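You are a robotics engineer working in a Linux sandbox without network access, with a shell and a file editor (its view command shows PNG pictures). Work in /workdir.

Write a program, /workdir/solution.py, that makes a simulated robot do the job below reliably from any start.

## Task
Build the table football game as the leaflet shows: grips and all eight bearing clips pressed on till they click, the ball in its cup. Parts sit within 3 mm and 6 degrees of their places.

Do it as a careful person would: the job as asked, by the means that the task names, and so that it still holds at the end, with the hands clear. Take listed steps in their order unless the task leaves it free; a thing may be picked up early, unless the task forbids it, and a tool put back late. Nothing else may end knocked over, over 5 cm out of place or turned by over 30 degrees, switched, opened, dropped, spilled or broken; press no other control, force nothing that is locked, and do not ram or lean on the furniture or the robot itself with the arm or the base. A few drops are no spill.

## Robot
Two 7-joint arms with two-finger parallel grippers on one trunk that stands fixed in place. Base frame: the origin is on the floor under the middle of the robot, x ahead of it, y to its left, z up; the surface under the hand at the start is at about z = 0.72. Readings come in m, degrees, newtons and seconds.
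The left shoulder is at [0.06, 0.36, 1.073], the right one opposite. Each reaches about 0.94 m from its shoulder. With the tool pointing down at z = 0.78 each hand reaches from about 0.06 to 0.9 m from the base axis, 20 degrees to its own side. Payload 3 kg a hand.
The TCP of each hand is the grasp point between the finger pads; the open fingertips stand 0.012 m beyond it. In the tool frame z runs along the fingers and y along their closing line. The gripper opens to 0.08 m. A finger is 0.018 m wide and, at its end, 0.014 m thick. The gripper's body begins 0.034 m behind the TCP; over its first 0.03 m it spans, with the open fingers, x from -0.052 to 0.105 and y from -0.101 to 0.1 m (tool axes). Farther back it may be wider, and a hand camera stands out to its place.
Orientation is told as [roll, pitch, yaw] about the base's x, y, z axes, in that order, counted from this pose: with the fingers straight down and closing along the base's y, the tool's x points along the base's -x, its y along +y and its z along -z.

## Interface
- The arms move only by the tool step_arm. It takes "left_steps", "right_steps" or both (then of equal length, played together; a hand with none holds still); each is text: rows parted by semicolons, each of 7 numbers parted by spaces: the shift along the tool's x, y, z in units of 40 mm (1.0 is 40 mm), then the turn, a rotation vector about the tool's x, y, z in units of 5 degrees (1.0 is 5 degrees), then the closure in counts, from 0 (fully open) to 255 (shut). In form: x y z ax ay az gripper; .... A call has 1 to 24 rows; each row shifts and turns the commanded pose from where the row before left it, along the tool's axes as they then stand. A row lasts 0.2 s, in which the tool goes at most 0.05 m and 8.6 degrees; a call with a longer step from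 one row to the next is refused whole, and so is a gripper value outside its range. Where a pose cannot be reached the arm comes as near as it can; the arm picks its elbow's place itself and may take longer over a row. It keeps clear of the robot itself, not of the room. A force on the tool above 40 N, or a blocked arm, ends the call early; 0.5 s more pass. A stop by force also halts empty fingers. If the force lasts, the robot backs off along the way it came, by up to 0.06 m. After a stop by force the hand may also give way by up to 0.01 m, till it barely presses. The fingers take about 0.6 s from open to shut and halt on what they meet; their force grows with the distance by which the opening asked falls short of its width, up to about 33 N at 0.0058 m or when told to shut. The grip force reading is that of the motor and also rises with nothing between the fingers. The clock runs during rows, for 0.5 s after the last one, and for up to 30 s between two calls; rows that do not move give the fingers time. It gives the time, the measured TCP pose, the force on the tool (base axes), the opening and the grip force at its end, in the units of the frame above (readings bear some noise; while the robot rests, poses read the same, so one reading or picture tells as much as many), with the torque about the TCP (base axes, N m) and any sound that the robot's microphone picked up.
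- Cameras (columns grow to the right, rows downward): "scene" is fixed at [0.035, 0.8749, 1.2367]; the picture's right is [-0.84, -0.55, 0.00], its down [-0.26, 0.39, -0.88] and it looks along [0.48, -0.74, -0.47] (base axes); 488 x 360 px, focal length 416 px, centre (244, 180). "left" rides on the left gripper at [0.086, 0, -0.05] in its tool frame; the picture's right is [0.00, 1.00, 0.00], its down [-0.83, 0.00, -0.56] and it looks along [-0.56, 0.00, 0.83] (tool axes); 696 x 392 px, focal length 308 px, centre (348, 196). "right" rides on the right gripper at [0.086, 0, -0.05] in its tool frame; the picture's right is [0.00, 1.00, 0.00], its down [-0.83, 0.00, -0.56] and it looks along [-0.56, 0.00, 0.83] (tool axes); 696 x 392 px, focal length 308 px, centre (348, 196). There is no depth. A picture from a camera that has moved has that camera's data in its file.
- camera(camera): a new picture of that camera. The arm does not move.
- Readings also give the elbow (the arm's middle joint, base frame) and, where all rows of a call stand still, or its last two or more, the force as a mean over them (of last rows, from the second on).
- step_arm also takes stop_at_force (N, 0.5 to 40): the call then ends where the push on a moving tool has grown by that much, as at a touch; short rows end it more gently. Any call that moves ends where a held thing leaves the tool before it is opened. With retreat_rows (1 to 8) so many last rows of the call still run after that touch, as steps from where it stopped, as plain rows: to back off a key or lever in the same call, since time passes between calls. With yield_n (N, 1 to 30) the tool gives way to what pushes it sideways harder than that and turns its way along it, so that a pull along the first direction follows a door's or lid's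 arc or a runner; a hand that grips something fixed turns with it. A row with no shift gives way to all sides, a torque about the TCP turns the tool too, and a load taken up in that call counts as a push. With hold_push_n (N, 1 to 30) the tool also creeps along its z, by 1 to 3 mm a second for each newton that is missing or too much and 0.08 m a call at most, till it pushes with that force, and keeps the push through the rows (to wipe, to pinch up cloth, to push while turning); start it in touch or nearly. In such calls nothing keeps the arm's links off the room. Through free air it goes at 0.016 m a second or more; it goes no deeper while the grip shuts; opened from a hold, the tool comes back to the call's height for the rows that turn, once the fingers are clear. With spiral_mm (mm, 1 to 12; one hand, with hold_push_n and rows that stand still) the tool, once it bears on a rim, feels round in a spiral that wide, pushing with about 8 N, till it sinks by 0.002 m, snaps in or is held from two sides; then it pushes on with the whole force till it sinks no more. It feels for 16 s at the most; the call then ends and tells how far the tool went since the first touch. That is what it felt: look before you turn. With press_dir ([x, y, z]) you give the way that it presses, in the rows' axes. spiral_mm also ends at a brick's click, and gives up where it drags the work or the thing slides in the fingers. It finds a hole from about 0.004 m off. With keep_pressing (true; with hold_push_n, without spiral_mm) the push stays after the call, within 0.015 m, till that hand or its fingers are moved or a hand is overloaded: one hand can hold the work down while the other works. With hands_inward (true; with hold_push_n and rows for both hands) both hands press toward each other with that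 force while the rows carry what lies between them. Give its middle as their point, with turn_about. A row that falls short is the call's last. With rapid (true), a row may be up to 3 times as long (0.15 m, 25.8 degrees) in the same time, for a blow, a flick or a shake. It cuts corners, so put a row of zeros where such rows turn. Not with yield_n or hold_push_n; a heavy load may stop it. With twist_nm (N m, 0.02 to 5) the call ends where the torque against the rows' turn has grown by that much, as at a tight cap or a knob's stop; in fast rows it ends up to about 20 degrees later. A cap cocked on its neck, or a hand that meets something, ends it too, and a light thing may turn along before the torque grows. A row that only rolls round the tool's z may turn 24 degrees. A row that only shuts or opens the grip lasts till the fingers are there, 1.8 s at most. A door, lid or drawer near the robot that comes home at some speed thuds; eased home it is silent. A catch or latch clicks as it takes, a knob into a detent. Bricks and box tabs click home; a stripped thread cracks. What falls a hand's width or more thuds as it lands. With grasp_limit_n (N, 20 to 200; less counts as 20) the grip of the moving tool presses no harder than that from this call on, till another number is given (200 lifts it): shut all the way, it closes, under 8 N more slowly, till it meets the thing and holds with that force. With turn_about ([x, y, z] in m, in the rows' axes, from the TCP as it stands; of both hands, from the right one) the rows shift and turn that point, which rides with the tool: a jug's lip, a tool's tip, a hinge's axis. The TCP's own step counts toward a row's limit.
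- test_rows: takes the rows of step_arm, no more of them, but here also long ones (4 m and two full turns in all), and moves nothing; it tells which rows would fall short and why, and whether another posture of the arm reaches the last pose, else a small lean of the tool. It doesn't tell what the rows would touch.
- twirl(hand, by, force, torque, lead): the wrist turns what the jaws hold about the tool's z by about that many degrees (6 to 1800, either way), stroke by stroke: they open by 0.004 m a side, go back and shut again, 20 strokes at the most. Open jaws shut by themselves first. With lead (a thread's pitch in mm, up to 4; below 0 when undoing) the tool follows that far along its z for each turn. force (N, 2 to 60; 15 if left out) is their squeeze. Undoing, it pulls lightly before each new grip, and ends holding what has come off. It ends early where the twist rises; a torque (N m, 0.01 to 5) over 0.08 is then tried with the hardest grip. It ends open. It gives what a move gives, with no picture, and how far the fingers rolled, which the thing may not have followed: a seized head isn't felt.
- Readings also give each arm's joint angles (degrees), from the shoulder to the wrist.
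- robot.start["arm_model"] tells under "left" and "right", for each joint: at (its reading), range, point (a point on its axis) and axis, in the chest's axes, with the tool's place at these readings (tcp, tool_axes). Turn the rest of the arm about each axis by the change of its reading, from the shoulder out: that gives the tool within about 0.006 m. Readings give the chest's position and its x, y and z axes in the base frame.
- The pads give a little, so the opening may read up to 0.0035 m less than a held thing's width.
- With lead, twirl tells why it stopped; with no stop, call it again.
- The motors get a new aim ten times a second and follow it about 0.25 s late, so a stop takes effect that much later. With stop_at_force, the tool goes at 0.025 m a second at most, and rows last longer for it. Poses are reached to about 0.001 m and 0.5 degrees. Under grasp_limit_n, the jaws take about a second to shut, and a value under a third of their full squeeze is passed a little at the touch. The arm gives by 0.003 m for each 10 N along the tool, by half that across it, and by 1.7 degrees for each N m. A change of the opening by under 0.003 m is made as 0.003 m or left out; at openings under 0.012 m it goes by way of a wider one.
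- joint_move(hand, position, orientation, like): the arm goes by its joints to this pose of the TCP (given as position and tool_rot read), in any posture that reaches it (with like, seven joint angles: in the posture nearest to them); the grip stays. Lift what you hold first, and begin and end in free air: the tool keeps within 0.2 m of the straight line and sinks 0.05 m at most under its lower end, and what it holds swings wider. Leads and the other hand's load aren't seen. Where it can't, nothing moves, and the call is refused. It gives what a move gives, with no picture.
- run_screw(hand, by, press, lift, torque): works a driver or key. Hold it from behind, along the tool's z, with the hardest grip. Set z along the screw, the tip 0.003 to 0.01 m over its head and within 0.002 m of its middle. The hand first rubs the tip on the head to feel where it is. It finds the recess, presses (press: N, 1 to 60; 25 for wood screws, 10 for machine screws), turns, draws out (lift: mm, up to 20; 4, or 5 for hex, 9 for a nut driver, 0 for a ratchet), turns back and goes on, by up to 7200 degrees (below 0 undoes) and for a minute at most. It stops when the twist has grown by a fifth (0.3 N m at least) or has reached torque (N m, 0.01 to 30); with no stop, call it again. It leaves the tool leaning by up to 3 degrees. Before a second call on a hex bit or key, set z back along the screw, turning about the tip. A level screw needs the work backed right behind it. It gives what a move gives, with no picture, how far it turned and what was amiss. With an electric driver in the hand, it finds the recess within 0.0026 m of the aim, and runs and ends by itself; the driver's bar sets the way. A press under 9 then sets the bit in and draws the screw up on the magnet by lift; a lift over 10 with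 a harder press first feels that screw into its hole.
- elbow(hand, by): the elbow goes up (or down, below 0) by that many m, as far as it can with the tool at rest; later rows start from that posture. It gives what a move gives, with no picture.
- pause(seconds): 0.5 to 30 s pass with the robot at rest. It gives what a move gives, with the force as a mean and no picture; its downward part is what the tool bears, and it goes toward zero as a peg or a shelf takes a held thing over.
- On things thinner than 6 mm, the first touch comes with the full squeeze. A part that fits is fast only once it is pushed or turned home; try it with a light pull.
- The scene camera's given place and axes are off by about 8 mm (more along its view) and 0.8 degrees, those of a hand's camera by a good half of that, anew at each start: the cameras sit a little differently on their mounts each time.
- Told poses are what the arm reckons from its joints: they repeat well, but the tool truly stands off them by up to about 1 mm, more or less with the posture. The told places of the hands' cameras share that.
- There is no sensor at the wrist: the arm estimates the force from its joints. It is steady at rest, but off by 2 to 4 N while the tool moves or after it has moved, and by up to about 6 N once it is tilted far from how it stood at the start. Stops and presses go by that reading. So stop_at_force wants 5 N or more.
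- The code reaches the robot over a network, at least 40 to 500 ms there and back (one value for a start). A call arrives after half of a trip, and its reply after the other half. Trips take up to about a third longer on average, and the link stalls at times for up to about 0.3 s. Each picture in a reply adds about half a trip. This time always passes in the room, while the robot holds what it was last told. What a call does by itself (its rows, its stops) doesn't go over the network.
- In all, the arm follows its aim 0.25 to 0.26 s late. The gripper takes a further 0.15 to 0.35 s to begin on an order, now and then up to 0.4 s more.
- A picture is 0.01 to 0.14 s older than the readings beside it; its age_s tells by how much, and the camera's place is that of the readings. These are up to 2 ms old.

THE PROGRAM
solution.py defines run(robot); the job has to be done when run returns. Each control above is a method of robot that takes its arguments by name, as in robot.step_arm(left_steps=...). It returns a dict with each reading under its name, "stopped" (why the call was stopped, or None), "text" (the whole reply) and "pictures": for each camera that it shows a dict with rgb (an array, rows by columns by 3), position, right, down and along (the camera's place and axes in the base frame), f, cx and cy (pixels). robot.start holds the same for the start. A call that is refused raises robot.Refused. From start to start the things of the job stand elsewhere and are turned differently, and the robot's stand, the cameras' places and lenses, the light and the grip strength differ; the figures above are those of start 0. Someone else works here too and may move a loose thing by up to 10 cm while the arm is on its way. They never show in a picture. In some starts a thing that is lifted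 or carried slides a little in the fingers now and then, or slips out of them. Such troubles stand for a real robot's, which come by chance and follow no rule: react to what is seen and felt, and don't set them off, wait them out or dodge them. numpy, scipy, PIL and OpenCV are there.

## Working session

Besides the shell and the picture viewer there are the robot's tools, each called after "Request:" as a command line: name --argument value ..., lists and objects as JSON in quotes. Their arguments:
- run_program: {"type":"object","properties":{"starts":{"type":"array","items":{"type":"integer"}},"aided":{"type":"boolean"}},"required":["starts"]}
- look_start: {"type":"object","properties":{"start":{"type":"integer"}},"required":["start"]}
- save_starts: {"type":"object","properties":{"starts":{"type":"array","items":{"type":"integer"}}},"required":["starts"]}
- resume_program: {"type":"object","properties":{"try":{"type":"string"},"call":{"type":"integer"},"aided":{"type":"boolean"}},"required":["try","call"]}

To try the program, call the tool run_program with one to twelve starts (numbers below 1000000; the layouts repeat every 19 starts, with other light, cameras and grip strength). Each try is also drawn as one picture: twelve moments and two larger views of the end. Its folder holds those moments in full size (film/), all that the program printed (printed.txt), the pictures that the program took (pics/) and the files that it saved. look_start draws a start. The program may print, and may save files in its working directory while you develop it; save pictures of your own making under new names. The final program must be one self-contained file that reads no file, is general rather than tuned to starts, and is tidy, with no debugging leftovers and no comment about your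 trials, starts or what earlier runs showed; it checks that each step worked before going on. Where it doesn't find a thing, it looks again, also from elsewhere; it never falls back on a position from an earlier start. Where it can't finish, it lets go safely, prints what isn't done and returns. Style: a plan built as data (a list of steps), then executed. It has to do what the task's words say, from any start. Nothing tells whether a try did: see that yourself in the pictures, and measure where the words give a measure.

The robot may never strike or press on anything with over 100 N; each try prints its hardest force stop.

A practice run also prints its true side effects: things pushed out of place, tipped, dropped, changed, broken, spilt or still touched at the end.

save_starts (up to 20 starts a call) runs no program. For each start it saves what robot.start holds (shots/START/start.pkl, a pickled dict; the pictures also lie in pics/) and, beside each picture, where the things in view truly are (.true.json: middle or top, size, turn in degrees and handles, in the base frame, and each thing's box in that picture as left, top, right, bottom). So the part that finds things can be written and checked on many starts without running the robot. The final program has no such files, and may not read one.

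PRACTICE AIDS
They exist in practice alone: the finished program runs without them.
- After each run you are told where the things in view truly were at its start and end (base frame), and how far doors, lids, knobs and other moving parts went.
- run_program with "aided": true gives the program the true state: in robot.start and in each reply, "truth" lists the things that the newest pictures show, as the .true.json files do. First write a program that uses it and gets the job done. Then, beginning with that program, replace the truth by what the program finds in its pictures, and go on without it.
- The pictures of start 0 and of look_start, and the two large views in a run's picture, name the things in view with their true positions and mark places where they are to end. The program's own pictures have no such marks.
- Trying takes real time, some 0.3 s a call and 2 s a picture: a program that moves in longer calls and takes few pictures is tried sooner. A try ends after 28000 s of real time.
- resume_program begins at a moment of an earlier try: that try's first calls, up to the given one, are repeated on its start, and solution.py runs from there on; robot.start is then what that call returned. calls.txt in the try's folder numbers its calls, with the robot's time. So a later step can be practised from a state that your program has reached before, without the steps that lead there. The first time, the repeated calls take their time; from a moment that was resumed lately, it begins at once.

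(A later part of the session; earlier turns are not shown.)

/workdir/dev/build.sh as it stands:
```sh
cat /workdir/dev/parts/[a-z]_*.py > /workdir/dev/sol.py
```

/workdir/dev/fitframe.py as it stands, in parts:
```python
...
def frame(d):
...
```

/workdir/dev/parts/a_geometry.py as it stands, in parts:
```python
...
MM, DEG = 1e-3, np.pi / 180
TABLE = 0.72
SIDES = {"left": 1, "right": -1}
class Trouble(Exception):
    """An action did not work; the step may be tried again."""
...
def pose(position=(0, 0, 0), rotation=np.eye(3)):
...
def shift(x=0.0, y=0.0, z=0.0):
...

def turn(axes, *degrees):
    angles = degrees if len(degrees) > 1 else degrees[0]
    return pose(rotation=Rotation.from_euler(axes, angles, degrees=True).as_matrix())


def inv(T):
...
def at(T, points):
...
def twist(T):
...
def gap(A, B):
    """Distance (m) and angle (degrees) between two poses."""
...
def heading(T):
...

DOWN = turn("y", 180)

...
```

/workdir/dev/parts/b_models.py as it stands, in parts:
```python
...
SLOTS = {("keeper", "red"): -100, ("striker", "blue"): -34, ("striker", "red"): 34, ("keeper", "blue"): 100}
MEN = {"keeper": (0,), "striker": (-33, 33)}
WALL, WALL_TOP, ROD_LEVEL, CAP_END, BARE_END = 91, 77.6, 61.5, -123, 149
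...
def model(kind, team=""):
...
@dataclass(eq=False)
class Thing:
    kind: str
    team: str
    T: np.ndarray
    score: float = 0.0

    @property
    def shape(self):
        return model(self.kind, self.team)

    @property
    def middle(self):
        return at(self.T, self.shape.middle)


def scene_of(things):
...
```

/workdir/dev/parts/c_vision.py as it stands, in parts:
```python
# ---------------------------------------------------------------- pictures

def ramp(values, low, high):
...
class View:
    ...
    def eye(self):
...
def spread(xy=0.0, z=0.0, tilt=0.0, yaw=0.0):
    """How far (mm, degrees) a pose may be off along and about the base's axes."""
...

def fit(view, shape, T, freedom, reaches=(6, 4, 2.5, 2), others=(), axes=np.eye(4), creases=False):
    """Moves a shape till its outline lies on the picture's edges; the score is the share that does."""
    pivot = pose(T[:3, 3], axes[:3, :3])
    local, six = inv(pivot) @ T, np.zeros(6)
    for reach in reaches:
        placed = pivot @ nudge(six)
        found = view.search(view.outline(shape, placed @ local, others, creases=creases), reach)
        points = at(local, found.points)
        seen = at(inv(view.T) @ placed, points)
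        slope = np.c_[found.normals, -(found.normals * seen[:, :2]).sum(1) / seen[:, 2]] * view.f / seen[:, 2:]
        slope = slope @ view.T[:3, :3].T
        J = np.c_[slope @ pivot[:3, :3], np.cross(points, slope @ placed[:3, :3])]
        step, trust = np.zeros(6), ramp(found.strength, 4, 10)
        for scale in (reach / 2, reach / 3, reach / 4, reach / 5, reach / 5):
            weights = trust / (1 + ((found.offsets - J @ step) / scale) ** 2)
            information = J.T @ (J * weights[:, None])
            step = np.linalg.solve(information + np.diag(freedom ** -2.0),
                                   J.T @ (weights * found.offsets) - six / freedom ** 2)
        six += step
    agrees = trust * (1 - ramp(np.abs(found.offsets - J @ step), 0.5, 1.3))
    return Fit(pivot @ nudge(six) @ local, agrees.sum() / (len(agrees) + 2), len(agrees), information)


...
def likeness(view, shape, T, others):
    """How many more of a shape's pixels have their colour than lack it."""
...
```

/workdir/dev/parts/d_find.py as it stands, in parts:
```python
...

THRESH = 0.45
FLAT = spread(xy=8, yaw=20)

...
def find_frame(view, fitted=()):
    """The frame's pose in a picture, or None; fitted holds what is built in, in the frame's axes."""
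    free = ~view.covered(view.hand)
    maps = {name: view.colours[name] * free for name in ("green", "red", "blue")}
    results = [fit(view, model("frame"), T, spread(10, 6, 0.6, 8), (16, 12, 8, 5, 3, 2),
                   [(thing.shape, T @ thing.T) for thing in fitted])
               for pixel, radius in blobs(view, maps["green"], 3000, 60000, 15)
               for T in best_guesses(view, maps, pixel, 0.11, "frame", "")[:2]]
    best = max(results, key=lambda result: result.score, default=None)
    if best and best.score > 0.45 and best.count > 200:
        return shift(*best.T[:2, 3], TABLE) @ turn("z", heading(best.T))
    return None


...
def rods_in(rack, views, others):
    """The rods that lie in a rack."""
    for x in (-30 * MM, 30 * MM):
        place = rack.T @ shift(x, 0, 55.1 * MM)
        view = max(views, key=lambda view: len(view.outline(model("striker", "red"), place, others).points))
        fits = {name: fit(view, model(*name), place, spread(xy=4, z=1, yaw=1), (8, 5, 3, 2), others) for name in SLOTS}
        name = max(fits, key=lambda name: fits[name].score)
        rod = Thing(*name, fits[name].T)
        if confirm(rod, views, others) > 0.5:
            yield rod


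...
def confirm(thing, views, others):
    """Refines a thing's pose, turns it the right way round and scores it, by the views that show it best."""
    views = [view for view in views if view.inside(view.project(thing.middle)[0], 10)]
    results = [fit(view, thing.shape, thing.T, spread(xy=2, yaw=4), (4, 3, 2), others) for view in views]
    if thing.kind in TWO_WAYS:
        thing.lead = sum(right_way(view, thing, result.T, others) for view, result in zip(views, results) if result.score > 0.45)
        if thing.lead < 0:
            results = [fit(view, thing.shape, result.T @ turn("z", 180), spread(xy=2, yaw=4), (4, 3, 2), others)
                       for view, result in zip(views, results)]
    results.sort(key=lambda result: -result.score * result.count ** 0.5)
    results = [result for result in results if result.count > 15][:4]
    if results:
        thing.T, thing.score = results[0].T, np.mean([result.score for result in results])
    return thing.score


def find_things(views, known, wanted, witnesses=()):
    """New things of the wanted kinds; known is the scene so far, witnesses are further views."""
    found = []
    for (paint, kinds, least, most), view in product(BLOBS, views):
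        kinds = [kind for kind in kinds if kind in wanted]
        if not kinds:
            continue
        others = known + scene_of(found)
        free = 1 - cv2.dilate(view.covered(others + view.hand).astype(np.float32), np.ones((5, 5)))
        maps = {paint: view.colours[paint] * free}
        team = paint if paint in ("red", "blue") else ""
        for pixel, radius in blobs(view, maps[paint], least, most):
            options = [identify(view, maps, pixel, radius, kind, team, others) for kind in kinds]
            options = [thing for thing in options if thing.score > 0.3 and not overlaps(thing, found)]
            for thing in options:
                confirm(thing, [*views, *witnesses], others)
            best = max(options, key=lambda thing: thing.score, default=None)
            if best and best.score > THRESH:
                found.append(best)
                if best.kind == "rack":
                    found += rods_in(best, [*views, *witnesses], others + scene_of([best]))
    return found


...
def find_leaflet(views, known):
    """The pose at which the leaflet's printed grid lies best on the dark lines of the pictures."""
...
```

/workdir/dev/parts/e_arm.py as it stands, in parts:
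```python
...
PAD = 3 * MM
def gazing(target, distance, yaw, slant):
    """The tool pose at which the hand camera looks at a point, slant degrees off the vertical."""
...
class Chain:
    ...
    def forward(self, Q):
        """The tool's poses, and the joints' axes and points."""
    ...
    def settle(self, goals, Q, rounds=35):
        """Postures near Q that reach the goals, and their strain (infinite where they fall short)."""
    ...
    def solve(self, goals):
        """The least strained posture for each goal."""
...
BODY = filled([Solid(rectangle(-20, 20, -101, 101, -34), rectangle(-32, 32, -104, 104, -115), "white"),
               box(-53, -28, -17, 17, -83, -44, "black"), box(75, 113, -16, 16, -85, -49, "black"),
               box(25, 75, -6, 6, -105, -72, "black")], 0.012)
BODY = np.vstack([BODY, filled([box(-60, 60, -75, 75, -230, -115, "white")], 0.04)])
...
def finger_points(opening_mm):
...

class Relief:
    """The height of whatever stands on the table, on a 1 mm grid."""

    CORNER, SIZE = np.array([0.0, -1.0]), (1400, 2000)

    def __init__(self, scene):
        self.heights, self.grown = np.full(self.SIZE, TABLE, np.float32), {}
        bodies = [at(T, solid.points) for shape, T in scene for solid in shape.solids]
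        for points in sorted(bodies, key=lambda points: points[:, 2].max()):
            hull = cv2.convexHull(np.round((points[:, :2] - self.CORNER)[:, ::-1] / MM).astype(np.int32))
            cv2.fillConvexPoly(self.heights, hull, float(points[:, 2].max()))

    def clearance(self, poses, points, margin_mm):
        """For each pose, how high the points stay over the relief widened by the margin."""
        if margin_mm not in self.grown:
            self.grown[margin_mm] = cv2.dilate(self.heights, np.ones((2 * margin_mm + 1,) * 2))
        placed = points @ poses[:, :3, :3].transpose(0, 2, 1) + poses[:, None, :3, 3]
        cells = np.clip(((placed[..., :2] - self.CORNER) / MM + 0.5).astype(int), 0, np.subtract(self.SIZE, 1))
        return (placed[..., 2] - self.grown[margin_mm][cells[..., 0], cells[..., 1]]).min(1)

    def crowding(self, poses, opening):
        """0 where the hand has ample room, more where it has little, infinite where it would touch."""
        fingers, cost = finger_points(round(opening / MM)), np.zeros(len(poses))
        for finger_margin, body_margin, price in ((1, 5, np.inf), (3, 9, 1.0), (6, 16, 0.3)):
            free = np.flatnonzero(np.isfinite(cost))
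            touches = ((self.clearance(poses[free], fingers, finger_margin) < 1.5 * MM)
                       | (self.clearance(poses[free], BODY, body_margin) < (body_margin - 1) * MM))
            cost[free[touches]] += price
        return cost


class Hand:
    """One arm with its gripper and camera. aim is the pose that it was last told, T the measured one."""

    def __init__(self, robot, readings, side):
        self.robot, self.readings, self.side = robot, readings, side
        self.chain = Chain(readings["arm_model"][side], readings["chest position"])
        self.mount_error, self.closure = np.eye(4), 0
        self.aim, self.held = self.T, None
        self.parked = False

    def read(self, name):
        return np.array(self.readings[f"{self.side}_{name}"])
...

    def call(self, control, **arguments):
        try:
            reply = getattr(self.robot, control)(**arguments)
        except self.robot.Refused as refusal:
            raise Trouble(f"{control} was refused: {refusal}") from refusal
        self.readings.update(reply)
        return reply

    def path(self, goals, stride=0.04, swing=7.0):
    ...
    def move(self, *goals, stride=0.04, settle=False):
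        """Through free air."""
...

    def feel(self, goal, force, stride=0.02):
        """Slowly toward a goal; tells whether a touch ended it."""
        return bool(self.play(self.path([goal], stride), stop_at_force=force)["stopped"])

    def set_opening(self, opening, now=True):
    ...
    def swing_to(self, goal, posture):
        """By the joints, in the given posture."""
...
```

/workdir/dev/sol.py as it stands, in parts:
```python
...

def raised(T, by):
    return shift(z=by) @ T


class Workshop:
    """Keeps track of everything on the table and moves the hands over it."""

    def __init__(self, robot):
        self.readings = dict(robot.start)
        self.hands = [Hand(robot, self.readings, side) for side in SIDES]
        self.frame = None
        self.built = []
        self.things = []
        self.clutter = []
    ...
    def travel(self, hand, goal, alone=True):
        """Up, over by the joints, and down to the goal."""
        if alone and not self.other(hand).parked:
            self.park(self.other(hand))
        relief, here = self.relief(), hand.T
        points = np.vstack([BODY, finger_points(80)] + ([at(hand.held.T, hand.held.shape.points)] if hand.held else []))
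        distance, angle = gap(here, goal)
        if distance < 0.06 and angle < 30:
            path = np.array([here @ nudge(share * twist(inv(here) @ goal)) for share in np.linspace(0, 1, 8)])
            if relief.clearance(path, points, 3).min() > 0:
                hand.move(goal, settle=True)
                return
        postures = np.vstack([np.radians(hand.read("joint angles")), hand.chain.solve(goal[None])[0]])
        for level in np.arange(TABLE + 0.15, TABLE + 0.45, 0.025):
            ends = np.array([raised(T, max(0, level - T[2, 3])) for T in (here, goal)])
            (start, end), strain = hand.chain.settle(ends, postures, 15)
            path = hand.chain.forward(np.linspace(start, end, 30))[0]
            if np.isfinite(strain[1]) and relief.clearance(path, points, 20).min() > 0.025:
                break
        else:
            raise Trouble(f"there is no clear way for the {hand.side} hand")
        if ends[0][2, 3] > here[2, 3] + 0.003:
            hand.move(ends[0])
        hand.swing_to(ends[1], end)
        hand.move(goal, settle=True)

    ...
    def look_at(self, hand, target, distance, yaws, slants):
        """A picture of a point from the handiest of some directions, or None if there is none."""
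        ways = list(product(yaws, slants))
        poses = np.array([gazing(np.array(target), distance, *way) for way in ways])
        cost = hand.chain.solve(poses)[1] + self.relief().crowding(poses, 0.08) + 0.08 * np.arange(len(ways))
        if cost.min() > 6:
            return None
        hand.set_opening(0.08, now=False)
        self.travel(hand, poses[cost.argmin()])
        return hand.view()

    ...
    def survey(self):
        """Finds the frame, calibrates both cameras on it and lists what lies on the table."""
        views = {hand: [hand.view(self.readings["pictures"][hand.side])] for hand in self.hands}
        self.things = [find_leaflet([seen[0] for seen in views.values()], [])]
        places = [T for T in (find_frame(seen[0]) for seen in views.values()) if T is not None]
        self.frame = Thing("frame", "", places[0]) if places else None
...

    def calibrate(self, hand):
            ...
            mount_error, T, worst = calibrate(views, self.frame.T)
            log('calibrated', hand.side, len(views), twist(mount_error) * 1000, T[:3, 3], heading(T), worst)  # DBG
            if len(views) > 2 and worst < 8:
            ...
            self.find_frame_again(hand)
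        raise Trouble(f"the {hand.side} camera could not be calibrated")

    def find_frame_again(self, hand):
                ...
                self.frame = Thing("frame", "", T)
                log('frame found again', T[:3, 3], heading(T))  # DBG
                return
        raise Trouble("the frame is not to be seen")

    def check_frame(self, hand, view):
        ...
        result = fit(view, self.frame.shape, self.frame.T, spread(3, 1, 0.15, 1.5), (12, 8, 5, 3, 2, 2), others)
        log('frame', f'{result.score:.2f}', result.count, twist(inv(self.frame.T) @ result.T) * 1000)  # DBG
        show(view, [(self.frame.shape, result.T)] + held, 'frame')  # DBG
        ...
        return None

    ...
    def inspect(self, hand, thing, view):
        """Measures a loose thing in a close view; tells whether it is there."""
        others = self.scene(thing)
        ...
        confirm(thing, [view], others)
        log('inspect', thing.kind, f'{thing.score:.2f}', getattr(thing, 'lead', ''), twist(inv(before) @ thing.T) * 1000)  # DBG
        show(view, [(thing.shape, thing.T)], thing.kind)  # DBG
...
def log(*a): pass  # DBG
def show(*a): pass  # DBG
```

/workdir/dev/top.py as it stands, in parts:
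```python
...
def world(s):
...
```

View /workdir/tmp/a.png

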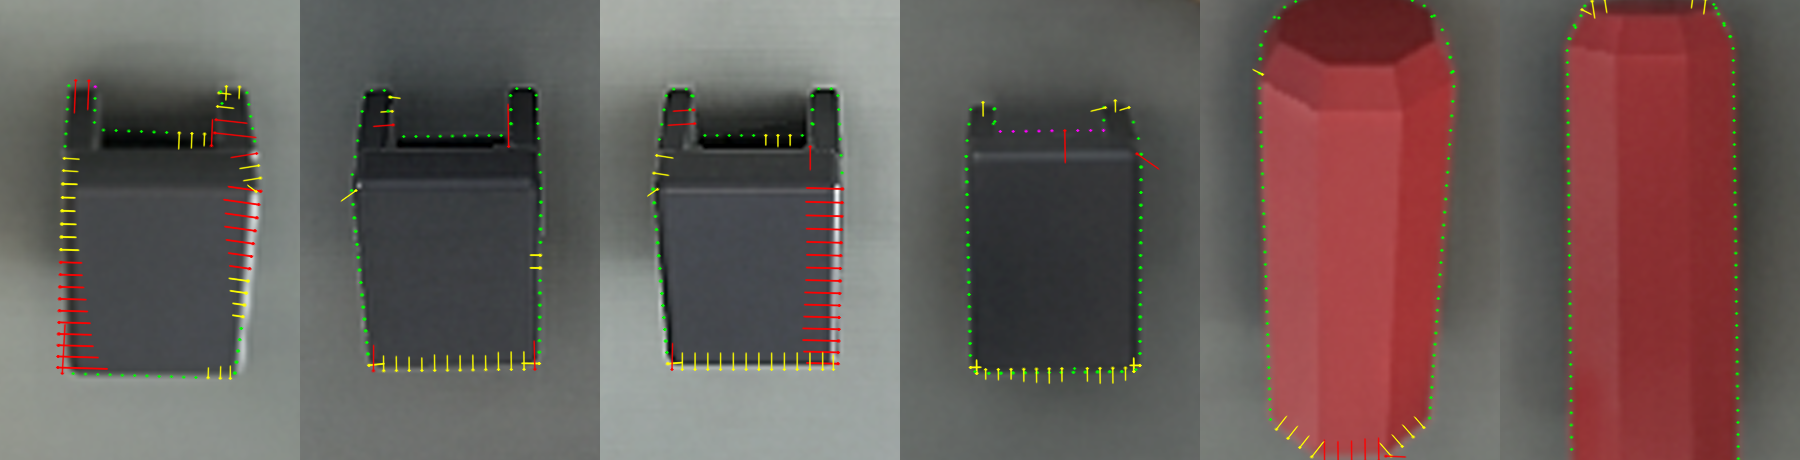

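```bash
cd /workdir && python - <<'E'
def sub(p,*pairs):
    p='/workdir/dev/parts/'+p; s=open(p).read()
    for a,b in pairs:
        assert a in s,(p,a); s=s.replace(a,b)
    open(p,'w').write(s)
sub('a_geometry.py',('''def turn(axes''','''def raised(T, by):
    return shift(z=by) @ T


def turn(axes'''),('''DOWN = turn''','''def levelled(T):
    """A pose as if it stood flat on the table."""
    return shift(*T[:2, 3], TABLE) @ turn("z", heading(T))


DOWN = turn'''))
sub('b_models.py',('''    score: float = 0.0
''','''    score: float = 0.0
    lead: float = 0.0
'''),('''class Thing:
''','''class Thing:
    """score tells how well it fits the pictures, lead how strongly they speak against its being turned end for end."""
'''))
sub('c_vision.py',('others=(), axes=np.eye(4), creases=False):','others=(), pivot=None, creases=False):'),
('''    pivot = pose(T[:3, 3], axes[:3, :3])
''','''    pivot = pose(T[:3, 3]) if pivot is None else pivot
'''),
('''    agrees = trust * (1 - ramp(np.abs(found.offsets - J @ step), 0.5, 1.3))
''','''    rounding = np.maximum(0, 0.5 * MM * view.f / seen[:, 2] - 0.4)
    agrees = trust * (1 - ramp(np.abs(found.offsets - J @ step) - rounding, 0.5, 1.3))
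'''),
('''is the share that does."""''','''is the share that does.

    freedom holds the likely sizes of the shifts along and the turns about the pivot's axes.
    """'''))
sub('d_find.py',('return shift(*best.T[:2, 3], TABLE) @ turn("z", heading(best.T))','return levelled(best.T)'),
('name = max(fits, key=lambda name: fits[name].score)','name = max(fits, key=lambda name: likeness(view, model(*name), fits[name].T, others))'),
('''        thing.lead = sum(''','''        thing.lead += sum('''),
('''        if thing.lead < 0:
''','''        if thing.lead < 0:
            thing.T, thing.lead = thing.T @ turn("z", 180), -thing.lead
'''),('THRESH = 0.45\n',''),('best.score > THRESH','best.score > 0.5'))
s=open('/workdir/dev/parts/e_arm.py').read()
a=s.index('class Relief:'); b=s.index('    def clearance')
s=s[:a]+'''class Relief:
    """The height of whatever stands on the table, on a 1 mm grid. Far from the known ground, something is assumed to."""

    CORNER, SIZE = np.array([0.0, -1.0]), (1400, 2000)

    def __init__(self, scene, ground=None):
        self.heights, self.grown = np.full(self.SIZE, TABLE, np.float32), {}
        if ground is not None:
            self.heights += 0.08
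            cv2.polylines(self.heights, [self.hull(ground)], True, TABLE, 220)
            cv2.fillConvexPoly(self.heights, self.hull(ground), TABLE)
        bodies = [at(T, solid.points) for shape, T in scene for solid in shape.solids]
        for points in sorted(bodies, key=lambda points: points[:, 2].max()):
            cv2.fillConvexPoly(self.heights, self.hull(points), float(points[:, 2].max()))

    def hull(self, points):
        return cv2.convexHull(np.round((points[:, :2] - self.CORNER)[:, ::-1] / MM).astype(np.int32))

    def free_spots(self, ground, near, count=24):
        """Points of the known ground with much room around them and not far from a point."""
        room, headroom = (cv2.distanceTransform((self.heights < TABLE + height).astype(np.uint8), cv2.DIST_L2, 3)[::10, ::10]
                          for height in (0.002, 0.03))
        inside = cv2.fillConvexPoly(np.zeros(self.SIZE, np.uint8), self.hull(ground), 1)[::10, ::10]
        places = np.moveaxis(np.indices(room.shape), 0, -1) * 0.01 + self.CORNER
        merit = np.minimum(room, 55) / 12 + np.minimum(headroom, 125) / 25 - np.linalg.norm(places - near[:2], axis=2) / 0.12
        merit[(room < 36) | (cv2.erode(inside, np.ones((3, 3))) == 0)] = -np.inf
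        spots = []
        while len(spots) < count and merit.max() > -np.inf:
            spots.append(places[np.unravel_index(merit.argmax(), merit.shape)])
            merit[np.linalg.norm(places - spots[-1], axis=2) < 0.045] = -np.inf
        return spots

'''+s[b:]
a=s.index('    def crowding'); b=s.index('class Hand:')
s=s[:a]+'''    def crowding(self, poses, openings):
        """0 where the hand has ample room, more where it has little, infinite where it would touch."""
        cost, openings = np.zeros(len(poses)), np.round(np.divide(openings, MM))
        for opening, (finger_margin, body_margin, price) in product(np.unique(openings), ((1, 5, np.inf), (3, 9, 1.0), (6, 16, 0.3))):
            free = np.flatnonzero(np.isfinite(cost) & (openings == opening))
            touches = ((self.clearance(poses[free], finger_points(opening), finger_margin) < 1.5 * MM)
                       | (self.clearance(poses[free], BODY, body_margin) < (body_margin - 1) * MM))
            cost[free[touches]] += price
        return cost


'''+s[b:]
s=s.replace('''        self.aim, self.held = self.T, None
        self.parked = False
''','''        self.aim, self.held = self.T, None
        self.parked = self.clicked = False
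''').replace('''    def call(self, control''','''    @property
    def force(self):
        return self.read("contact_force")

    def load(self):
        """The held part, as a scene."""
        return [(self.held.shape, self.T @ self.held.T)] if self.held else []

    def call(self, control''').replace('''        self.readings.update(reply)
''','''        self.readings.update(reply)
        self.clicked |= any(sound in str(reply.get("heard")) for sound in ("snap", "click"))
''').replace('''        return bool(self.play(self.path([goal], stride), stop_at_force=force)["stopped"])
''','''        self.parked = False
        return bool(self.play(self.path([goal], stride), stop_at_force=force)["stopped"])
''').replace("def feel(self, goal, force, stride=0.02)","def feel(self, goal, stride=0.02, force=6)")
open('/workdir/dev/parts/e_arm.py','w').write(s)
E
cat > dev/parts/f_grasps.py <<'E'
# ---------------------------------------------------------------- grasps and seats

PITCHES = (0, 12, 24, 35, -10, -20)
BORE = 26


@dataclass(frozen=True)
class Step:
    """action names a method of the Builder; rod is a key of SLOTS; wall is +1 for the wall with the cup."""
    action: str
    kind: str = ""
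    team: str = ""
    rod: tuple = ()
    wall: int = 0

    def __str__(self):
        place = f" on the {self.rod[1]} {self.rod[0]} rod" if self.rod else ""
        place += {0: "", 1: " at the cup's wall", -1: " at the wall without the cup"}[self.wall]
        return " ".join(filter(None, (self.action.replace("_", " "), self.team, self.kind))) + place


@dataclass(eq=False)
class Grasp:
    """T is the tool's pose in the part's axes; shutting the fingers turns the part by skew degrees."""
    T: np.ndarray
    width: float
    opening: float
    cost: float
    skew: float

    @property
    def shut(self):
        return turn("z", -self.skew) @ self.T


def grasp_at(point, yaw, pitch, width, play=12, roll=0, skew=0, cost=0.0):
    """The pads' middle lies at a point (mm) of the part; pitch above 0 raises the camera."""
    T = tool(np.multiply(point, MM), yaw + skew, pitch) @ turn("x", roll) @ shift(z=-PAD)
    return Grasp(T, width * MM, min(80, width + play) * MM, cost + (abs(pitch) + abs(roll) + abs(skew)) / 25, skew)


def pad_reach(pitch):
    """How far (mm) the pads' lowest corner lies under their middle."""
    return 9 * (np.cos(pitch * DEG) + abs(np.sin(pitch * DEG)))


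@cache
def building_grasps(kind):
    """The grasps with which a part can be built in."""
    ways = list(product((0, 180), PITCHES))
    if kind == "goal":
        return [grasp_at((x, 0, z), yaw, pitch, 57.6, cost=cost) for yaw, pitch in ways
                for x, z, cost in ((-7.5, 39, 0), (-8, 44, 0.3), (-8, 48, 0.7), (-11, 47, 0.9))]
    if kind == "clip":
        return [grasp_at((0, 0, pad_reach(pitch) + 4), yaw, pitch, 18.8) for yaw, pitch in ways]
    if kind == "grip":
        return [grasp_at((0, 2, pad_reach(pitch) - 6.5), yaw + 90, pitch, 20) for yaw, pitch in ways]
    if kind == "ball":
        return [grasp_at((0, 0, pad_reach(pitch) - 3), yaw, pitch, 20, 14)
                for yaw, pitch in product(range(0, 360, 30), (0, 20))]
    return [grasp_at((0, 22 if kind == "keeper" else 9, 2), yaw, 0, 6, 16, roll)
            for yaw, roll in product((90, -90), (0, 12, -12, 24, -24))]


@cache
def moving_grasps(kind, team):
    """Grasps from all round, which serve to put a part elsewhere."""
    points = model(kind, team).points / MM
    size, low, grasps = np.ptp(points, axis=0), points[:, 2].min(), []
    for yaw, skew, pitch in product(range(0, 360, 90), (0, 12, -12, 24, -24), (0, 18, 32, 42, -15)):
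        width, length = size[:2] if yaw % 180 else size[1::-1]
        play = width * (np.cos(skew * DEG) - 1) + length * abs(np.sin(skew * DEG)) + 10
        height = low + max(pad_reach(pitch) + 3.5, size[2] - 7.5)
        grasps.append(grasp_at((0, 0, height), yaw, pitch, width, play, skew=skew, cost=0.5 * (width > length)))
    return grasps


def rod_seat(kind, team):
    return shift(SLOTS[kind, team] * MM, 0, ROD_LEVEL * MM) @ turn("z", 0 if team == "blue" else 180)


def seats(step):
    """The poses, in the frame's axes, to which a step's part may be brought, with a cost for each."""
    if step.kind == "goal":
        return [(turn("z", 0 if step.team == "red" else 180) @ shift(-152.5 * MM, 0, 12.7 * MM), 0)]
    if step.kind == "clip":
        return [(shift(SLOTS[step.rod] * MM, step.wall * WALL * MM, 66.6 * MM) @ turn("z", yaw), 0) for yaw in (0, 180)]
    if step.kind == "grip":
        return [(rod_seat(*step.rod) @ shift(y=(BARE_END + 28 - BORE - slide) * MM), slide / 10) for slide in (0, 14)]
    if step.kind == "ball":
        return [(shift(0, WALL * MM, 90 * MM) @ turn("z", yaw), 0) for yaw in range(0, 360, 45)]
    return [(rod_seat(step.kind, step.team), 0)]


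def lead_in(kind):
    """Where a part begins its way in, from its seat."""
    return shift(y=(BORE + 6) * MM) if kind == "grip" else np.eye(4)


E
cat > dev/parts/g_shop.py <<'E'
# ---------------------------------------------------------------- the table and what is on it

LOOSE = {"goal", "grip", "clip", "ring", "ball"}
STOCK = {("goal", "red"): 1, ("goal", "blue"): 1, ("grip", "red"): 2, ("grip", "blue"): 2, ("clip", ""): 8,
         ("ball", ""): 1, **dict.fromkeys(SLOTS, 1)}
SAFE_LEVEL = TABLE + 0.095


class Workshop:
    """Keeps track of everything on the table and moves the hands over it."""

    def __init__(self, robot):
        self.readings = dict(robot.start)
        self.hands = [Hand(robot, self.readings, side) for side in SIDES]
        self.frame = None
        self.built = {}      # step: its part, in the frame's axes
        self.things = []
        self.ground = None   # points that are known to lie on the table
        self.last_trip = (self.hands[0], self.hands[0].T)
        self.bad_trips = []

    def game(self, T=None):
        T = self.frame.T if T is None else T
        return [(self.frame.shape, T)] + [(part.shape, T @ part.T) for part in self.built.values()]

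    def scene(self, without=None):
        return scene_of(thing for thing in self.things if thing is not without) + (self.game() if self.frame else [])

    def relief(self, without=None, more=()):
        return Relief([*self.scene(without), *more], self.ground)

    def other(self, hand):
        return self.hands[1 - self.hands.index(hand)]

    def hand_for(self, point):
        return self.hands[int(point[1] < 0)]

    # ---- moving

    def effort(self, hand, poses, room, lift=0.13):
        """room plus what it costs the arm to reach poses from above; infinite where it cannot."""
        across = -SIDES[hand.side] * poses[:, 1, 3]
        cost = room + np.where(across < 0.34, 6 * np.maximum(across - 0.1, 0), np.inf)
        for bad_hand, bad in self.bad_trips:
            alike = (poses[:, :3, :3] * bad[:3, :3]).sum((1, 2)) > 2.7
            cost += 1.5 * (bad_hand is hand) * alike * (np.linalg.norm(poses[:, :2, 3] - bad[:2, 3], axis=1) < 0.03)
        free = np.isfinite(cost)
        if free.any():
            postures, strain = hand.chain.solve(poses[free])
            cost[free] += np.maximum(strain, hand.chain.settle(raised(poses[free], lift), postures, 12)[1])
        return cost

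    @staticmethod
    def bulk(hand):
        return np.vstack([BODY, finger_points(80)] + ([at(hand.held.T, hand.held.shape.points)] if hand.held else []))

    def hover(self, hand, goal):
        """The pose over a goal at which the hand and its load pass over everything but the leaflet."""
        return raised(goal, max(0.03, SAFE_LEVEL - at(goal, self.bulk(hand))[:, 2].min()))

    def travel(self, hand, goal, alone=True):
        """Up, over by the joints, and down to the goal."""
        if alone and not self.other(hand).parked:
            self.park(self.other(hand))
        self.last_trip = hand, goal
        relief, here, points = self.relief(), hand.aim, self.bulk(hand)
        distance, angle = gap(here, goal)
        if distance < 0.04 and angle < 20 and relief.clearance(np.array([here, goal]), points, 10).min() > 0:
            hand.move(goal, settle=True)
            return
        postures = np.vstack([np.radians(hand.read("joint angles")), hand.chain.solve(goal[None])[0]])
        for level in np.arange(TABLE + 0.15, TABLE + 0.45, 0.025):
            ends = np.array([raised(T, max(0, level - T[2, 3])) for T in (here, goal)])
            (start, end), strain = hand.chain.settle(ends, postures, 15)
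            path = hand.chain.forward(np.linspace(start, end, 30))[0]
            if np.isfinite(strain[1]) and relief.clearance(path, points, 15).min() > 0.025:
                break
        else:
            raise Trouble(f"there is no clear way for the {hand.side} hand")
        if ends[0][2, 3] > here[2, 3] + 0.003:
            hand.move(ends[0])
        hand.swing_to(ends[1], end)
        hand.move(goal, settle=True)

    def park(self, hand):
        self.travel(hand, tool((0.4, SIDES[hand.side] * 0.54, 1.04)), alone=False)
        hand.parked = True

    def look_at(self, hand, target, distance, yaws, slants):
        """A picture of a point from the handiest of some directions, or None if there is none."""
        ways = list(product(yaws, slants))
        poses = np.array([gazing(np.array(target), distance, *way) for way in ways])
        clear = self.relief().clearance(poses, self.bulk(hand), 20) > 0.03
        cost = self.effort(hand, poses, np.where(clear, 0.08 * np.arange(len(ways)), np.inf), lift=0)
        if cost.min() > 6:
            return None
        if not hand.held:
            hand.set_opening(0.08, now=False)
        self.travel(hand, poses[cost.argmin()])
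        return hand.view()

    # ---- looking

    def survey(self):
        """Finds the frame, calibrates both cameras on it and lists what lies on the table."""
        views = {hand: [hand.view(self.readings["pictures"][hand.side])] for hand in self.hands}
        self.things = [find_leaflet([seen[0] for seen in views.values()], [])]
        places = [T for T in (find_frame(seen[0]) for seen in views.values()) if T is not None]
        self.frame = Thing("frame", "", places[0]) if places else None
        if not places:
            self.find_frame_again(self.hands[0])
        overviews = []
        for hand in self.hands:
            side = SIDES[hand.side]
            views[hand] += self.calibrate(hand)
            for ahead, slants in ((-0.04, (8, 16, 24)), (0.22, (24, 32, 40))):
                target = (self.frame.T[0, 3] + ahead, side * 0.36, TABLE)
                overviews.append(self.look_at(hand, target, 0.41, (0, side * 15), slants))
            views[hand][0].T = views[hand][0].told @ hand.mount_error
        overviews, witnesses = [view for view in overviews if view], sum(views.values(), [])
        self.things = find_things(overviews, self.game(), {"rack"}, witnesses)
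        self.things.append(find_leaflet(overviews + witnesses, self.scene()))
        self.note(find_things(overviews, self.scene(), LOOSE, witnesses))
        self.search(lambda: all(len(self.stock(*name, 0.7)) >= count for name, count in STOCK.items()), rounds=1)

    def calibrate(self, hand):
        side = SIDES[hand.side]
        for _ in range(3):
            middle = self.frame.T[:3, 3]
            views = [self.look_at(hand, middle, distance, [side * yaw for yaw in yaws], slants) for distance, yaws, slants in (
                (0.27, (40, 25), (36, 45, 28)), (0.34, (0, -20), (5, 15, 25)),
                (0.27, (-85, -70), (25, 15, 35)), (0.3, (-160, -145), (10, 0, 20)))]
            views = [view for view in views if view]
            mount_error, T, worst = calibrate(views, self.frame.T)
            log('calibrated', hand.side, len(views), twist(mount_error) * 1000, T[:3, 3], heading(T), worst)  # DBG
            if len(views) > 2 and worst < 8:
                hand.mount_error, self.frame.T = mount_error, T
                return views
            self.find_frame_again(hand)
        raise Trouble(f"the {hand.side} camera could not be calibrated")

    def note(self, things):
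        """Adds newly found things, leaving out what lies beside the work place."""
        racks = [thing.T[1, 3] for thing in self.things if thing.kind == "rack"]
        middle = np.mean(racks) if len(racks) == 2 else self.frame.T[1, 3]
        self.things += [thing for thing in things if abs(thing.T[1, 3] - middle) < 0.58]
        log('noted', ' '.join(f'{t.team[:1]}{t.kind}:{t.score:.2f}@{t.T[0,3]*1000:.0f},{t.T[1,3]*1000:.0f}' for t in things if t in self.things))  # DBG
        sure = [self.frame] + [thing for thing in self.things if thing.kind == "rack" or (thing.kind in LOOSE and thing.score > 0.75)]
        self.ground = np.vstack([at(thing.T, thing.shape.points) for thing in sure] + ([] if self.ground is None else [self.ground]))

    def stock(self, kind, team, least=0.5):
        return [thing for thing in self.things if (thing.kind, thing.team) == (kind, team) and thing.score > least]

    def search(self, enough, rounds=2):
        """Looks the table over, part by part and from changing sides, till there is enough."""
        ahead, aside = self.frame.T[:2, 3]
        for turn_by, x, y, side in product((0, 60)[:rounds], (0, -0.2, 0.2), (0.2, 0.42), (1, -1)):
            if enough():
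                return
            self.look_again((ahead + x, aside + side * y), turn_by)

    def look_again(self, point, turn_by=0):
        """Brings the list of things up to date around a point."""
        hand = self.hand_for(point)
        side = SIDES[hand.side]
        views = [self.look_at(hand, (*point[:2], TABLE), 0.3, [side * (yaw + turn_by) for yaw in yaws], (15, 25, 5, 35, 45))
                 for yaws in ((-90, -70, -110), (0, 20, -20))]
        views = [view for view in views if view]
        for view in views:  # DBG
            show(view, self.scene(), 'again')  # DBG
        results = [self.fit_frame(view) for view in views]
        if any(result.count > 300 and result.score < 0.5 for result in results):
            self.find_frame_again(hand)
        for thing in [thing for thing in self.things if thing.kind != "leaflet"]:
            if confirm(thing, views, self.scene(thing)) < 0.4:
                log('gone', thing.kind, thing.T[:3, 3], thing.score)  # DBG
                self.things.remove(thing)
        self.things += find_things(views, self.scene(), {"rack"})
        self.note(find_things(views, self.scene(), LOOSE))

    def find_frame_again(self, hand):
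        side = SIDES[hand.side]
        x, y = self.frame.T[:2, 3] if self.frame else (0.55, 0)
        for target, yaws in (((x, y), (-60, -90, -30, 0)), ((x, y), (0, 30)), ((0.45, 0), (-30, 0)), ((0.7, 0), (-90, -120))):
            view = self.look_at(hand, (*target, TABLE), 0.38, [side * yaw for yaw in yaws], (15, 25, 34))
            T = view and find_frame(view, self.built.values())
            if T is not None:
                self.frame = Thing("frame", "", T)
                log('frame found again', T[:3, 3], heading(T))  # DBG
                return
        raise Trouble("the frame is not to be seen")

    def fit_frame(self, view, load=()):
        others = [*scene_of(self.things), *self.game()[1:], *load]
        return fit(view, self.frame.shape, self.frame.T, spread(3, 1, 0.15, 1.5), (12, 8, 5, 3, 2, 2), others)

    def measure_frame(self, hand, view):
        """The frame's pose as a close view has it, or None if the frame was not where it had been."""
        result = self.fit_frame(view, hand.load())
        if result.count < 350:
            facing = heading(hand.aim @ DOWN)
            target = (self.frame.T[:3, 3] + [*hand.aim[:2, 3], TABLE + 0.1]) / 2
            view = self.look_at(hand, target, 0.24, facing + np.array([0, 30, -30, 180]), (30, 20, 40, 10)) or view
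            result = self.fit_frame(view, hand.load())
        log('frame', f'{result.score:.2f}', result.count, twist(inv(self.frame.T) @ result.T) * 1000)  # DBG
        show(view, self.game(result.T) + hand.load(), 'frame')  # DBG
        if result.score < 0.6 or result.count < 200:
            self.find_frame_again(hand)
            return None
        self.frame.T = levelled(result.T)
        return result.T

    def inspect(self, thing, view):
        """Measures a loose thing in a close view; tells whether it is there."""
        others = self.scene(thing)
        before = thing.T  # DBG
        thing.T, thing.score = fit(view, thing.shape, thing.T, spread(xy=4, yaw=8), (12, 8, 5), others).T, 0
        confirm(thing, [view], others)
        log('inspect', thing.kind, f'{thing.score:.2f}', f'{thing.lead:.0f}', twist(inv(before) @ thing.T) * 1000)  # DBG
        show(view, [(thing.shape, thing.T)], thing.kind)  # DBG
        return thing.score > 0.55


E
cat > dev/parts/h_handling.py <<'E'
# ---------------------------------------------------------------- taking and setting down

@dataclass
class Way:
    """How a part gets into its seat."""
    cost: float
    hand: Hand
    grasp: Grasp
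    seat: np.ndarray = None


@dataclass(eq=False)
class Load(Thing):
    """A held part; T is in the tool's axes, seen is T as the camera had it, home is where it was taken."""
    grasp: Grasp = None
    seen: np.ndarray = None
    home: np.ndarray = None


class Handler(Workshop):
    """Chooses grasps, takes parts and puts them elsewhere."""

    def finished_rods(self):
        """The rods and grips as they will stand out of the frame."""
        steps = [step for rod in SLOTS for step in (Step("", *rod), Step("", "grip", rod[1], rod))]
        return [(model(step.kind, step.team), self.frame.T @ seats(step)[0][0]) for step in steps]

    def ways_in(self, step):
        """For each hand and grasp with which it can be done, the best way to seat a step's part."""
        hands, relief, ways = self.hands, self.relief(), {}
        pairs = list(product(building_grasps(step.kind), seats(step)))
        ends, starts = (np.array([self.frame.T @ seat @ lead for _, (seat, _) in pairs]) for lead in (np.eye(4), lead_in(step.kind)))
        grasps, openings = np.array([grasp.T for grasp, _ in pairs]), [grasp.opening for grasp, _ in pairs]
        room = np.maximum(relief.crowding(ends @ grasps, openings), relief.crowding(starts @ grasps, openings))
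        if step.kind == "grip":
            hands = [self.hand_for(ends[0, :3, 3] - self.frame.T[:3, 3])]
            around = Relief(scene_of(self.things)).clearance(starts, model("grip", step.team).points, 4)
            room += np.where(around > 0.002, 0, 5)
        for hand in hands:
            for (grasp, (seat, extra)), cost in zip(pairs, self.effort(hand, starts @ grasps, room)):
                if cost + extra < ways.get((hand, grasp), Way(np.inf, hand, grasp)).cost:
                    ways[hand, grasp] = Way(cost + extra, hand, grasp, seat)
        if not ways:
            raise Trouble(f"no hand can reach the place of the {step.kind}")
        return list(ways.values())

    def pick_costs(self, places, ways, relief):
        """The cost of each way (columns) for a part at each of the places (rows)."""
        costs = np.zeros((len(places), len(ways)))
        for hand in self.hands:
            own = [k for k, way in enumerate(ways) if way.hand is hand]
            if own:
                poses = np.array([T @ ways[k].grasp.T for T in places for k in own])
                room = relief.crowding(poses, [ways[k].grasp.opening for k in own] * len(places))
                costs[:, own] = self.effort(hand, poses, room).reshape(len(places), -1)
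        return costs + [way.cost + way.grasp.cost for way in ways]

    def best_way(self, thing, ways, more=()):
        costs = self.pick_costs([thing.T], ways, self.relief(thing, more))[0]
        return ways[costs.argmin()] if np.isfinite(costs.min()) else None

    def any_ways(self, grasps):
        return [Way(0, hand, grasp) for hand, grasp in product(self.hands, grasps)]

    def fetch(self, step):
        """Takes the part for a step, after moving it to a better spot if need be; gives its way in."""
        for _ in range(6):
            self.search(lambda: self.stock(step.kind, step.team))
            seat = (self.frame.T @ seats(step)[0][0])[:3, 3]
            thing = min(self.stock(step.kind, step.team), default=None,
                        key=lambda thing: np.linalg.norm(thing.middle - seat) + 3 * max(0, 0.75 - thing.score))
            if thing is None:
                raise Trouble(f"no {step.team} {step.kind} is to be seen")
            ways = self.ways_in(step)
            way = self.best_way(thing, ways)
            if way is None:
                self.relay(thing, ways)
            elif self.take(way.hand, thing, way.grasp):
                return way
        raise Trouble(f"the {step.kind} could not be taken")

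    def take(self, hand, thing, grasp):
        """Takes a thing; gives False, with the list of things put right, if it does not lie as expected."""
        expected = thing.T
        log('take', hand.side, thing.team, thing.kind, thing.T[:3, 3], 'grasp', grasp.T[:3, 3] * 1000, grasp.cost, grasp.skew)  # DBG
        hand.set_opening(0.08, now=False)
        self.travel(hand, self.hover(hand, thing.T @ grasp.T))
        if not self.inspect(thing, hand.view()):
            self.things.remove(thing)
            self.look_again(expected[:3, 3])
            return False
        distance, angle = gap(expected, thing.T)
        if distance > 0.008 or angle > 12:
            return False
        goal = thing.T @ grasp.T
        hand.set_opening(grasp.opening, now=False)
        hand.move(self.hover(hand, goal))
        if hand.feel(goal, force=7):
            raise Trouble(f"the hand met something on its way to the {thing.kind}")
        hand.set_opening(0)
        if hand.opening < grasp.width - 0.003 or hand.opening > grasp.width + (0.02 if grasp.skew else 0.002):
            raise Trouble(f"the fingers did not shut on the {thing.kind} as they should")
        T = inv(grasp.shut)
        T[[0, 2], 3] = (inv(hand.T) @ thing.T)[[0, 2], 3]
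        self.things.remove(thing)
        hand.held = Load(thing.kind, thing.team, T, thing.score, thing.lead, grasp, T, thing.T)
        hand.held.seen = self.fit_load(hand, hand.view())
        hand.move(self.hover(hand, goal))
        return True

    def fit_load(self, hand, view):
        """The held part's pose in the tool's axes; between the pads it can only slide down and tip."""
        load = hand.held
        pivot = pose(at(hand.T, (0, 0, PAD))) @ turn("z", heading(hand.T @ DOWN))
        freedom = np.array([0.1 * MM, 0.5 * MM, 4 * MM, 1e-6, (0.01 if load.kind in ("clip", "ball") else 3) * DEG, 1e-6])
        result = fit(view, load.shape, hand.T @ load.seen, freedom, (14, 9, 5, 3, 2), self.scene(), pivot)
        log('load', load.kind, f'{result.score:.2f}', result.count, f'w{hand.opening * 1000:.1f}', twist(inv(pivot) @ result.T @ inv(hand.T @ load.seen) @ pivot)[[1, 2, 4]] * [1000, 1000, 57.3])  # DBG
        show(view, [(load.shape, result.T)], 'load')  # DBG
        return inv(hand.T) @ result.T if result.score > 0.3 else load.seen

    def check_load(self, hand, view):
        """Makes sure that the part is still held, and follows it if it has slid in the fingers."""
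        load = hand.held
        if hand.opening < load.grasp.width - 0.003:
            raise Trouble(f"the {load.kind} has slipped out")
        seen = self.fit_load(hand, view)
        distance, angle = gap(load.seen, seen)
        if distance > 0.5 * MM or angle > 1:
            load.T, load.seen = seen @ inv(load.seen) @ load.T, seen

    def let_go(self, hand):
        """Opens the fingers and lifts the hand clear; gives the part where it was left."""
        load, T = hand.held, hand.T @ hand.held.T
        hand.set_opening(load.grasp.opening)
        hand.held = None
        hand.move(self.hover(hand, hand.aim), settle=True)
        return Thing(load.kind, load.team, T, load.score, load.lead)

    def relay(self, thing, ways):
        """Moves a part to a free spot from which one of the ways is open."""
        grasps = self.any_ways(moving_grasps(thing.kind, thing.team) if thing.kind in LOOSE else [])
        costs = self.pick_costs([thing.T], grasps, self.relief(thing))[0]
        for hand in sorted(self.hands, key=lambda hand: hand is not self.hand_for(thing.middle)):
            for k in [k for k in costs.argsort() if grasps[k].hand is hand and np.isfinite(costs[k])][:2]:
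                place = self.choose_spot(hand, thing, grasps[k].grasp, ways)
                if place is not None:
                    if self.take(hand, thing, grasps[k].grasp):
                        self.set_down(hand, place)
                    return
        raise Trouble(f"there is no room to take the {thing.kind}")

    def choose_spot(self, hand, thing, grasp, ways):
        """The best free place for a part that is held by a grasp, or None."""
        relief = self.relief(thing, self.finished_rods())
        rest = shift(z=TABLE - thing.shape.points[:, 2].min())
        spots = relief.free_spots(self.ground, at(hand.T, (0, 0, 0)) if thing is hand.held else thing.middle)
        places = np.array([shift(*spot) @ rest @ turn("z", yaw) for spot in spots for yaw in range(0, 360, 45)]).reshape(-1, 4, 4)
        puts = places @ grasp.shut
        costs = self.effort(hand, puts, relief.crowding(puts, grasp.opening) + 0.01 * np.arange(len(places)))
        open_places = [k for k in costs.argsort() if np.isfinite(costs[k])]
        ways = sorted(ways, key=lambda way: way.cost + way.grasp.cost)[:6]
        for first in range(0, len(open_places), 24):
            some = open_places[first:first + 24]
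            totals = costs[some] + self.pick_costs(places[some], ways, relief).min(1)
            if np.isfinite(totals.min()):
                return places[some[totals.argmin()]]
        return None

    def set_down(self, hand, place):
        goal = place @ inv(hand.held.T)
        log('set down', hand.held.kind, place[:3, 3], heading(place))  # DBG
        self.travel(hand, self.hover(hand, goal))
        if hand.feel(raised(goal, 0.012)):
            raise Trouble(f"something is in the way of the {hand.held.kind}")
        hand.feel(raised(goal, -0.002), 0.003)
        thing = self.let_go(hand)
        thing.T = place
        self.things.append(thing)
        self.inspect(thing, hand.view())


E
cat > dev/parts/i_builder.py <<'E'
# ---------------------------------------------------------------- building

CLICK_LIMIT = 35


def ring(radius, count):
    return [(radius * np.cos(angle), radius * np.sin(angle)) for angle in np.arange(count) * 2 * np.pi / count]


# Offsets (mm) from a seat, across the way in, that are tried in turn.
OFFSETS = {"goal": [(1.3, 0), (1.3, 1), (1.3, -1), (2.6, 0), (2.6, 1.8), (2.6, -1.8), (4, 0)],
           "rod": [(x, 0) for x in (0, 0.7, -0.7, 1.4, -1.4, 2.2, -2.2)],
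           "clip": [(0, 0), (0, 0.8), (0, -0.8), *product((1.6, -1.6), (0, 0.8, -0.8)), (0, 1.6), (0, -1.6)],
           "grip": [(0, 0), *ring(1.1, 6), *ring(2.1, 10)]}


class Socket:
    """A seat as the holding hand sees it. Its z points back along the way in; lengths are in mm."""

    def __init__(self, hand, seat):
        self.hand, self.seat = hand, seat
        self.axes = turn("x", -90) if hand.held.kind == "grip" else np.eye(4)
        self.inward = -(seat @ self.axes)[:3, 2]

    def tool(self, x, y, height):
        return self.seat @ shift(*at(self.axes, np.multiply((x, y, height), MM))) @ inv(self.hand.held.T)

    @property
    def height(self):
        return (self.tool(0, 0, 0)[:3, 3] - self.hand.T[:3, 3]) @ self.inward / MM

    def enter(self, offsets, start, end, enough):
        """Feels its way in from start toward end till the part is lower than enough; gives the offset that did it."""
        hand = self.hand
        for offset in offsets:
            hand.feel(self.tool(*offset, start))
            if hand.feel(self.tool(*offset, end), 0.003) and hand.opening < hand.held.grasp.width - 0.003:
                raise Trouble(f"the {hand.held.kind} has slipped out")
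            log('enter', offset, f'h{self.height:.1f}', (inv(self.seat @ self.axes) @ hand.T @ hand.held.T)[:2, 3] * 1000)  # DBG
            if self.height < enough:
                return offset
            start = self.height + 2
            hand.move(self.tool(*offset, start))
        raise Trouble(f"the {hand.held.kind} does not go in")


class Builder(Handler):
    """The steps of the plan. Each one checks its result and raises Trouble if it is wanting."""

    def look_round(self, step):
        self.survey()

    def make_room(self, step):
        """Moves the small parts that the rods would cover."""
        for thing in [thing for thing in self.things if thing.kind in ("clip", "grip", "ball") and thing.score > 0.7]:
            ways = self.any_ways(building_grasps(thing.kind))
            covered = self.finished_rods()
            while thing in self.things and thing.score > 0.7 and not self.best_way(thing, ways, covered):
                self.relay(thing, ways)

    def bring(self, step):
        """Fetches a step's part and holds it over its seat, measured afresh."""
        way = self.fetch(step)
        hand, T = way.hand, self.frame.T
        for _ in range(4):
            goal = self.hover(hand, T @ way.seat @ lead_in(step.kind) @ inv(hand.held.T))
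            self.travel(hand, goal)
            view = hand.view()
            self.check_load(hand, view)
            before, T = self.frame.T, self.measure_frame(hand, view)
            if T is None:
                T = self.frame.T
            elif gap(before, T)[0] < 0.004:
                if gap(hand.aim, goal)[0] > 0.001:
                    self.travel(hand, goal)
                    self.check_load(hand, hand.view())
                hand.clicked = False
                return hand, Socket(hand, T @ way.seat)
        raise Trouble("the frame could not be measured")

    def finish(self, step, hand, seat):
        """Lets go of a part and looks whether it sits."""
        thing = self.let_go(hand)
        view = hand.view()
        result = fit(view, thing.shape, seat, spread(1.5, 0.5, 0.5, 1.5), (6, 4, 3, 2), self.scene())
        log('seated', thing.kind, f'{result.score:.2f}', result.count, twist(inv(seat) @ result.T) * 1000)  # DBG
        show(view, [(thing.shape, result.T)], 'seated')  # DBG
        self.built[step] = Thing(step.kind, step.team, min((T for T, _ in seats(step)), key=lambda T: gap(self.frame.T @ T, seat)[1]))

    def lower_goal(self, step):
        """Comes down clear of the pocket's rim, then moves back against it, off the pitch's edge."""
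        hand, socket = self.bring(step)
        _, aside = socket.enter(OFFSETS["goal"], 57, 4.8, 6.2)
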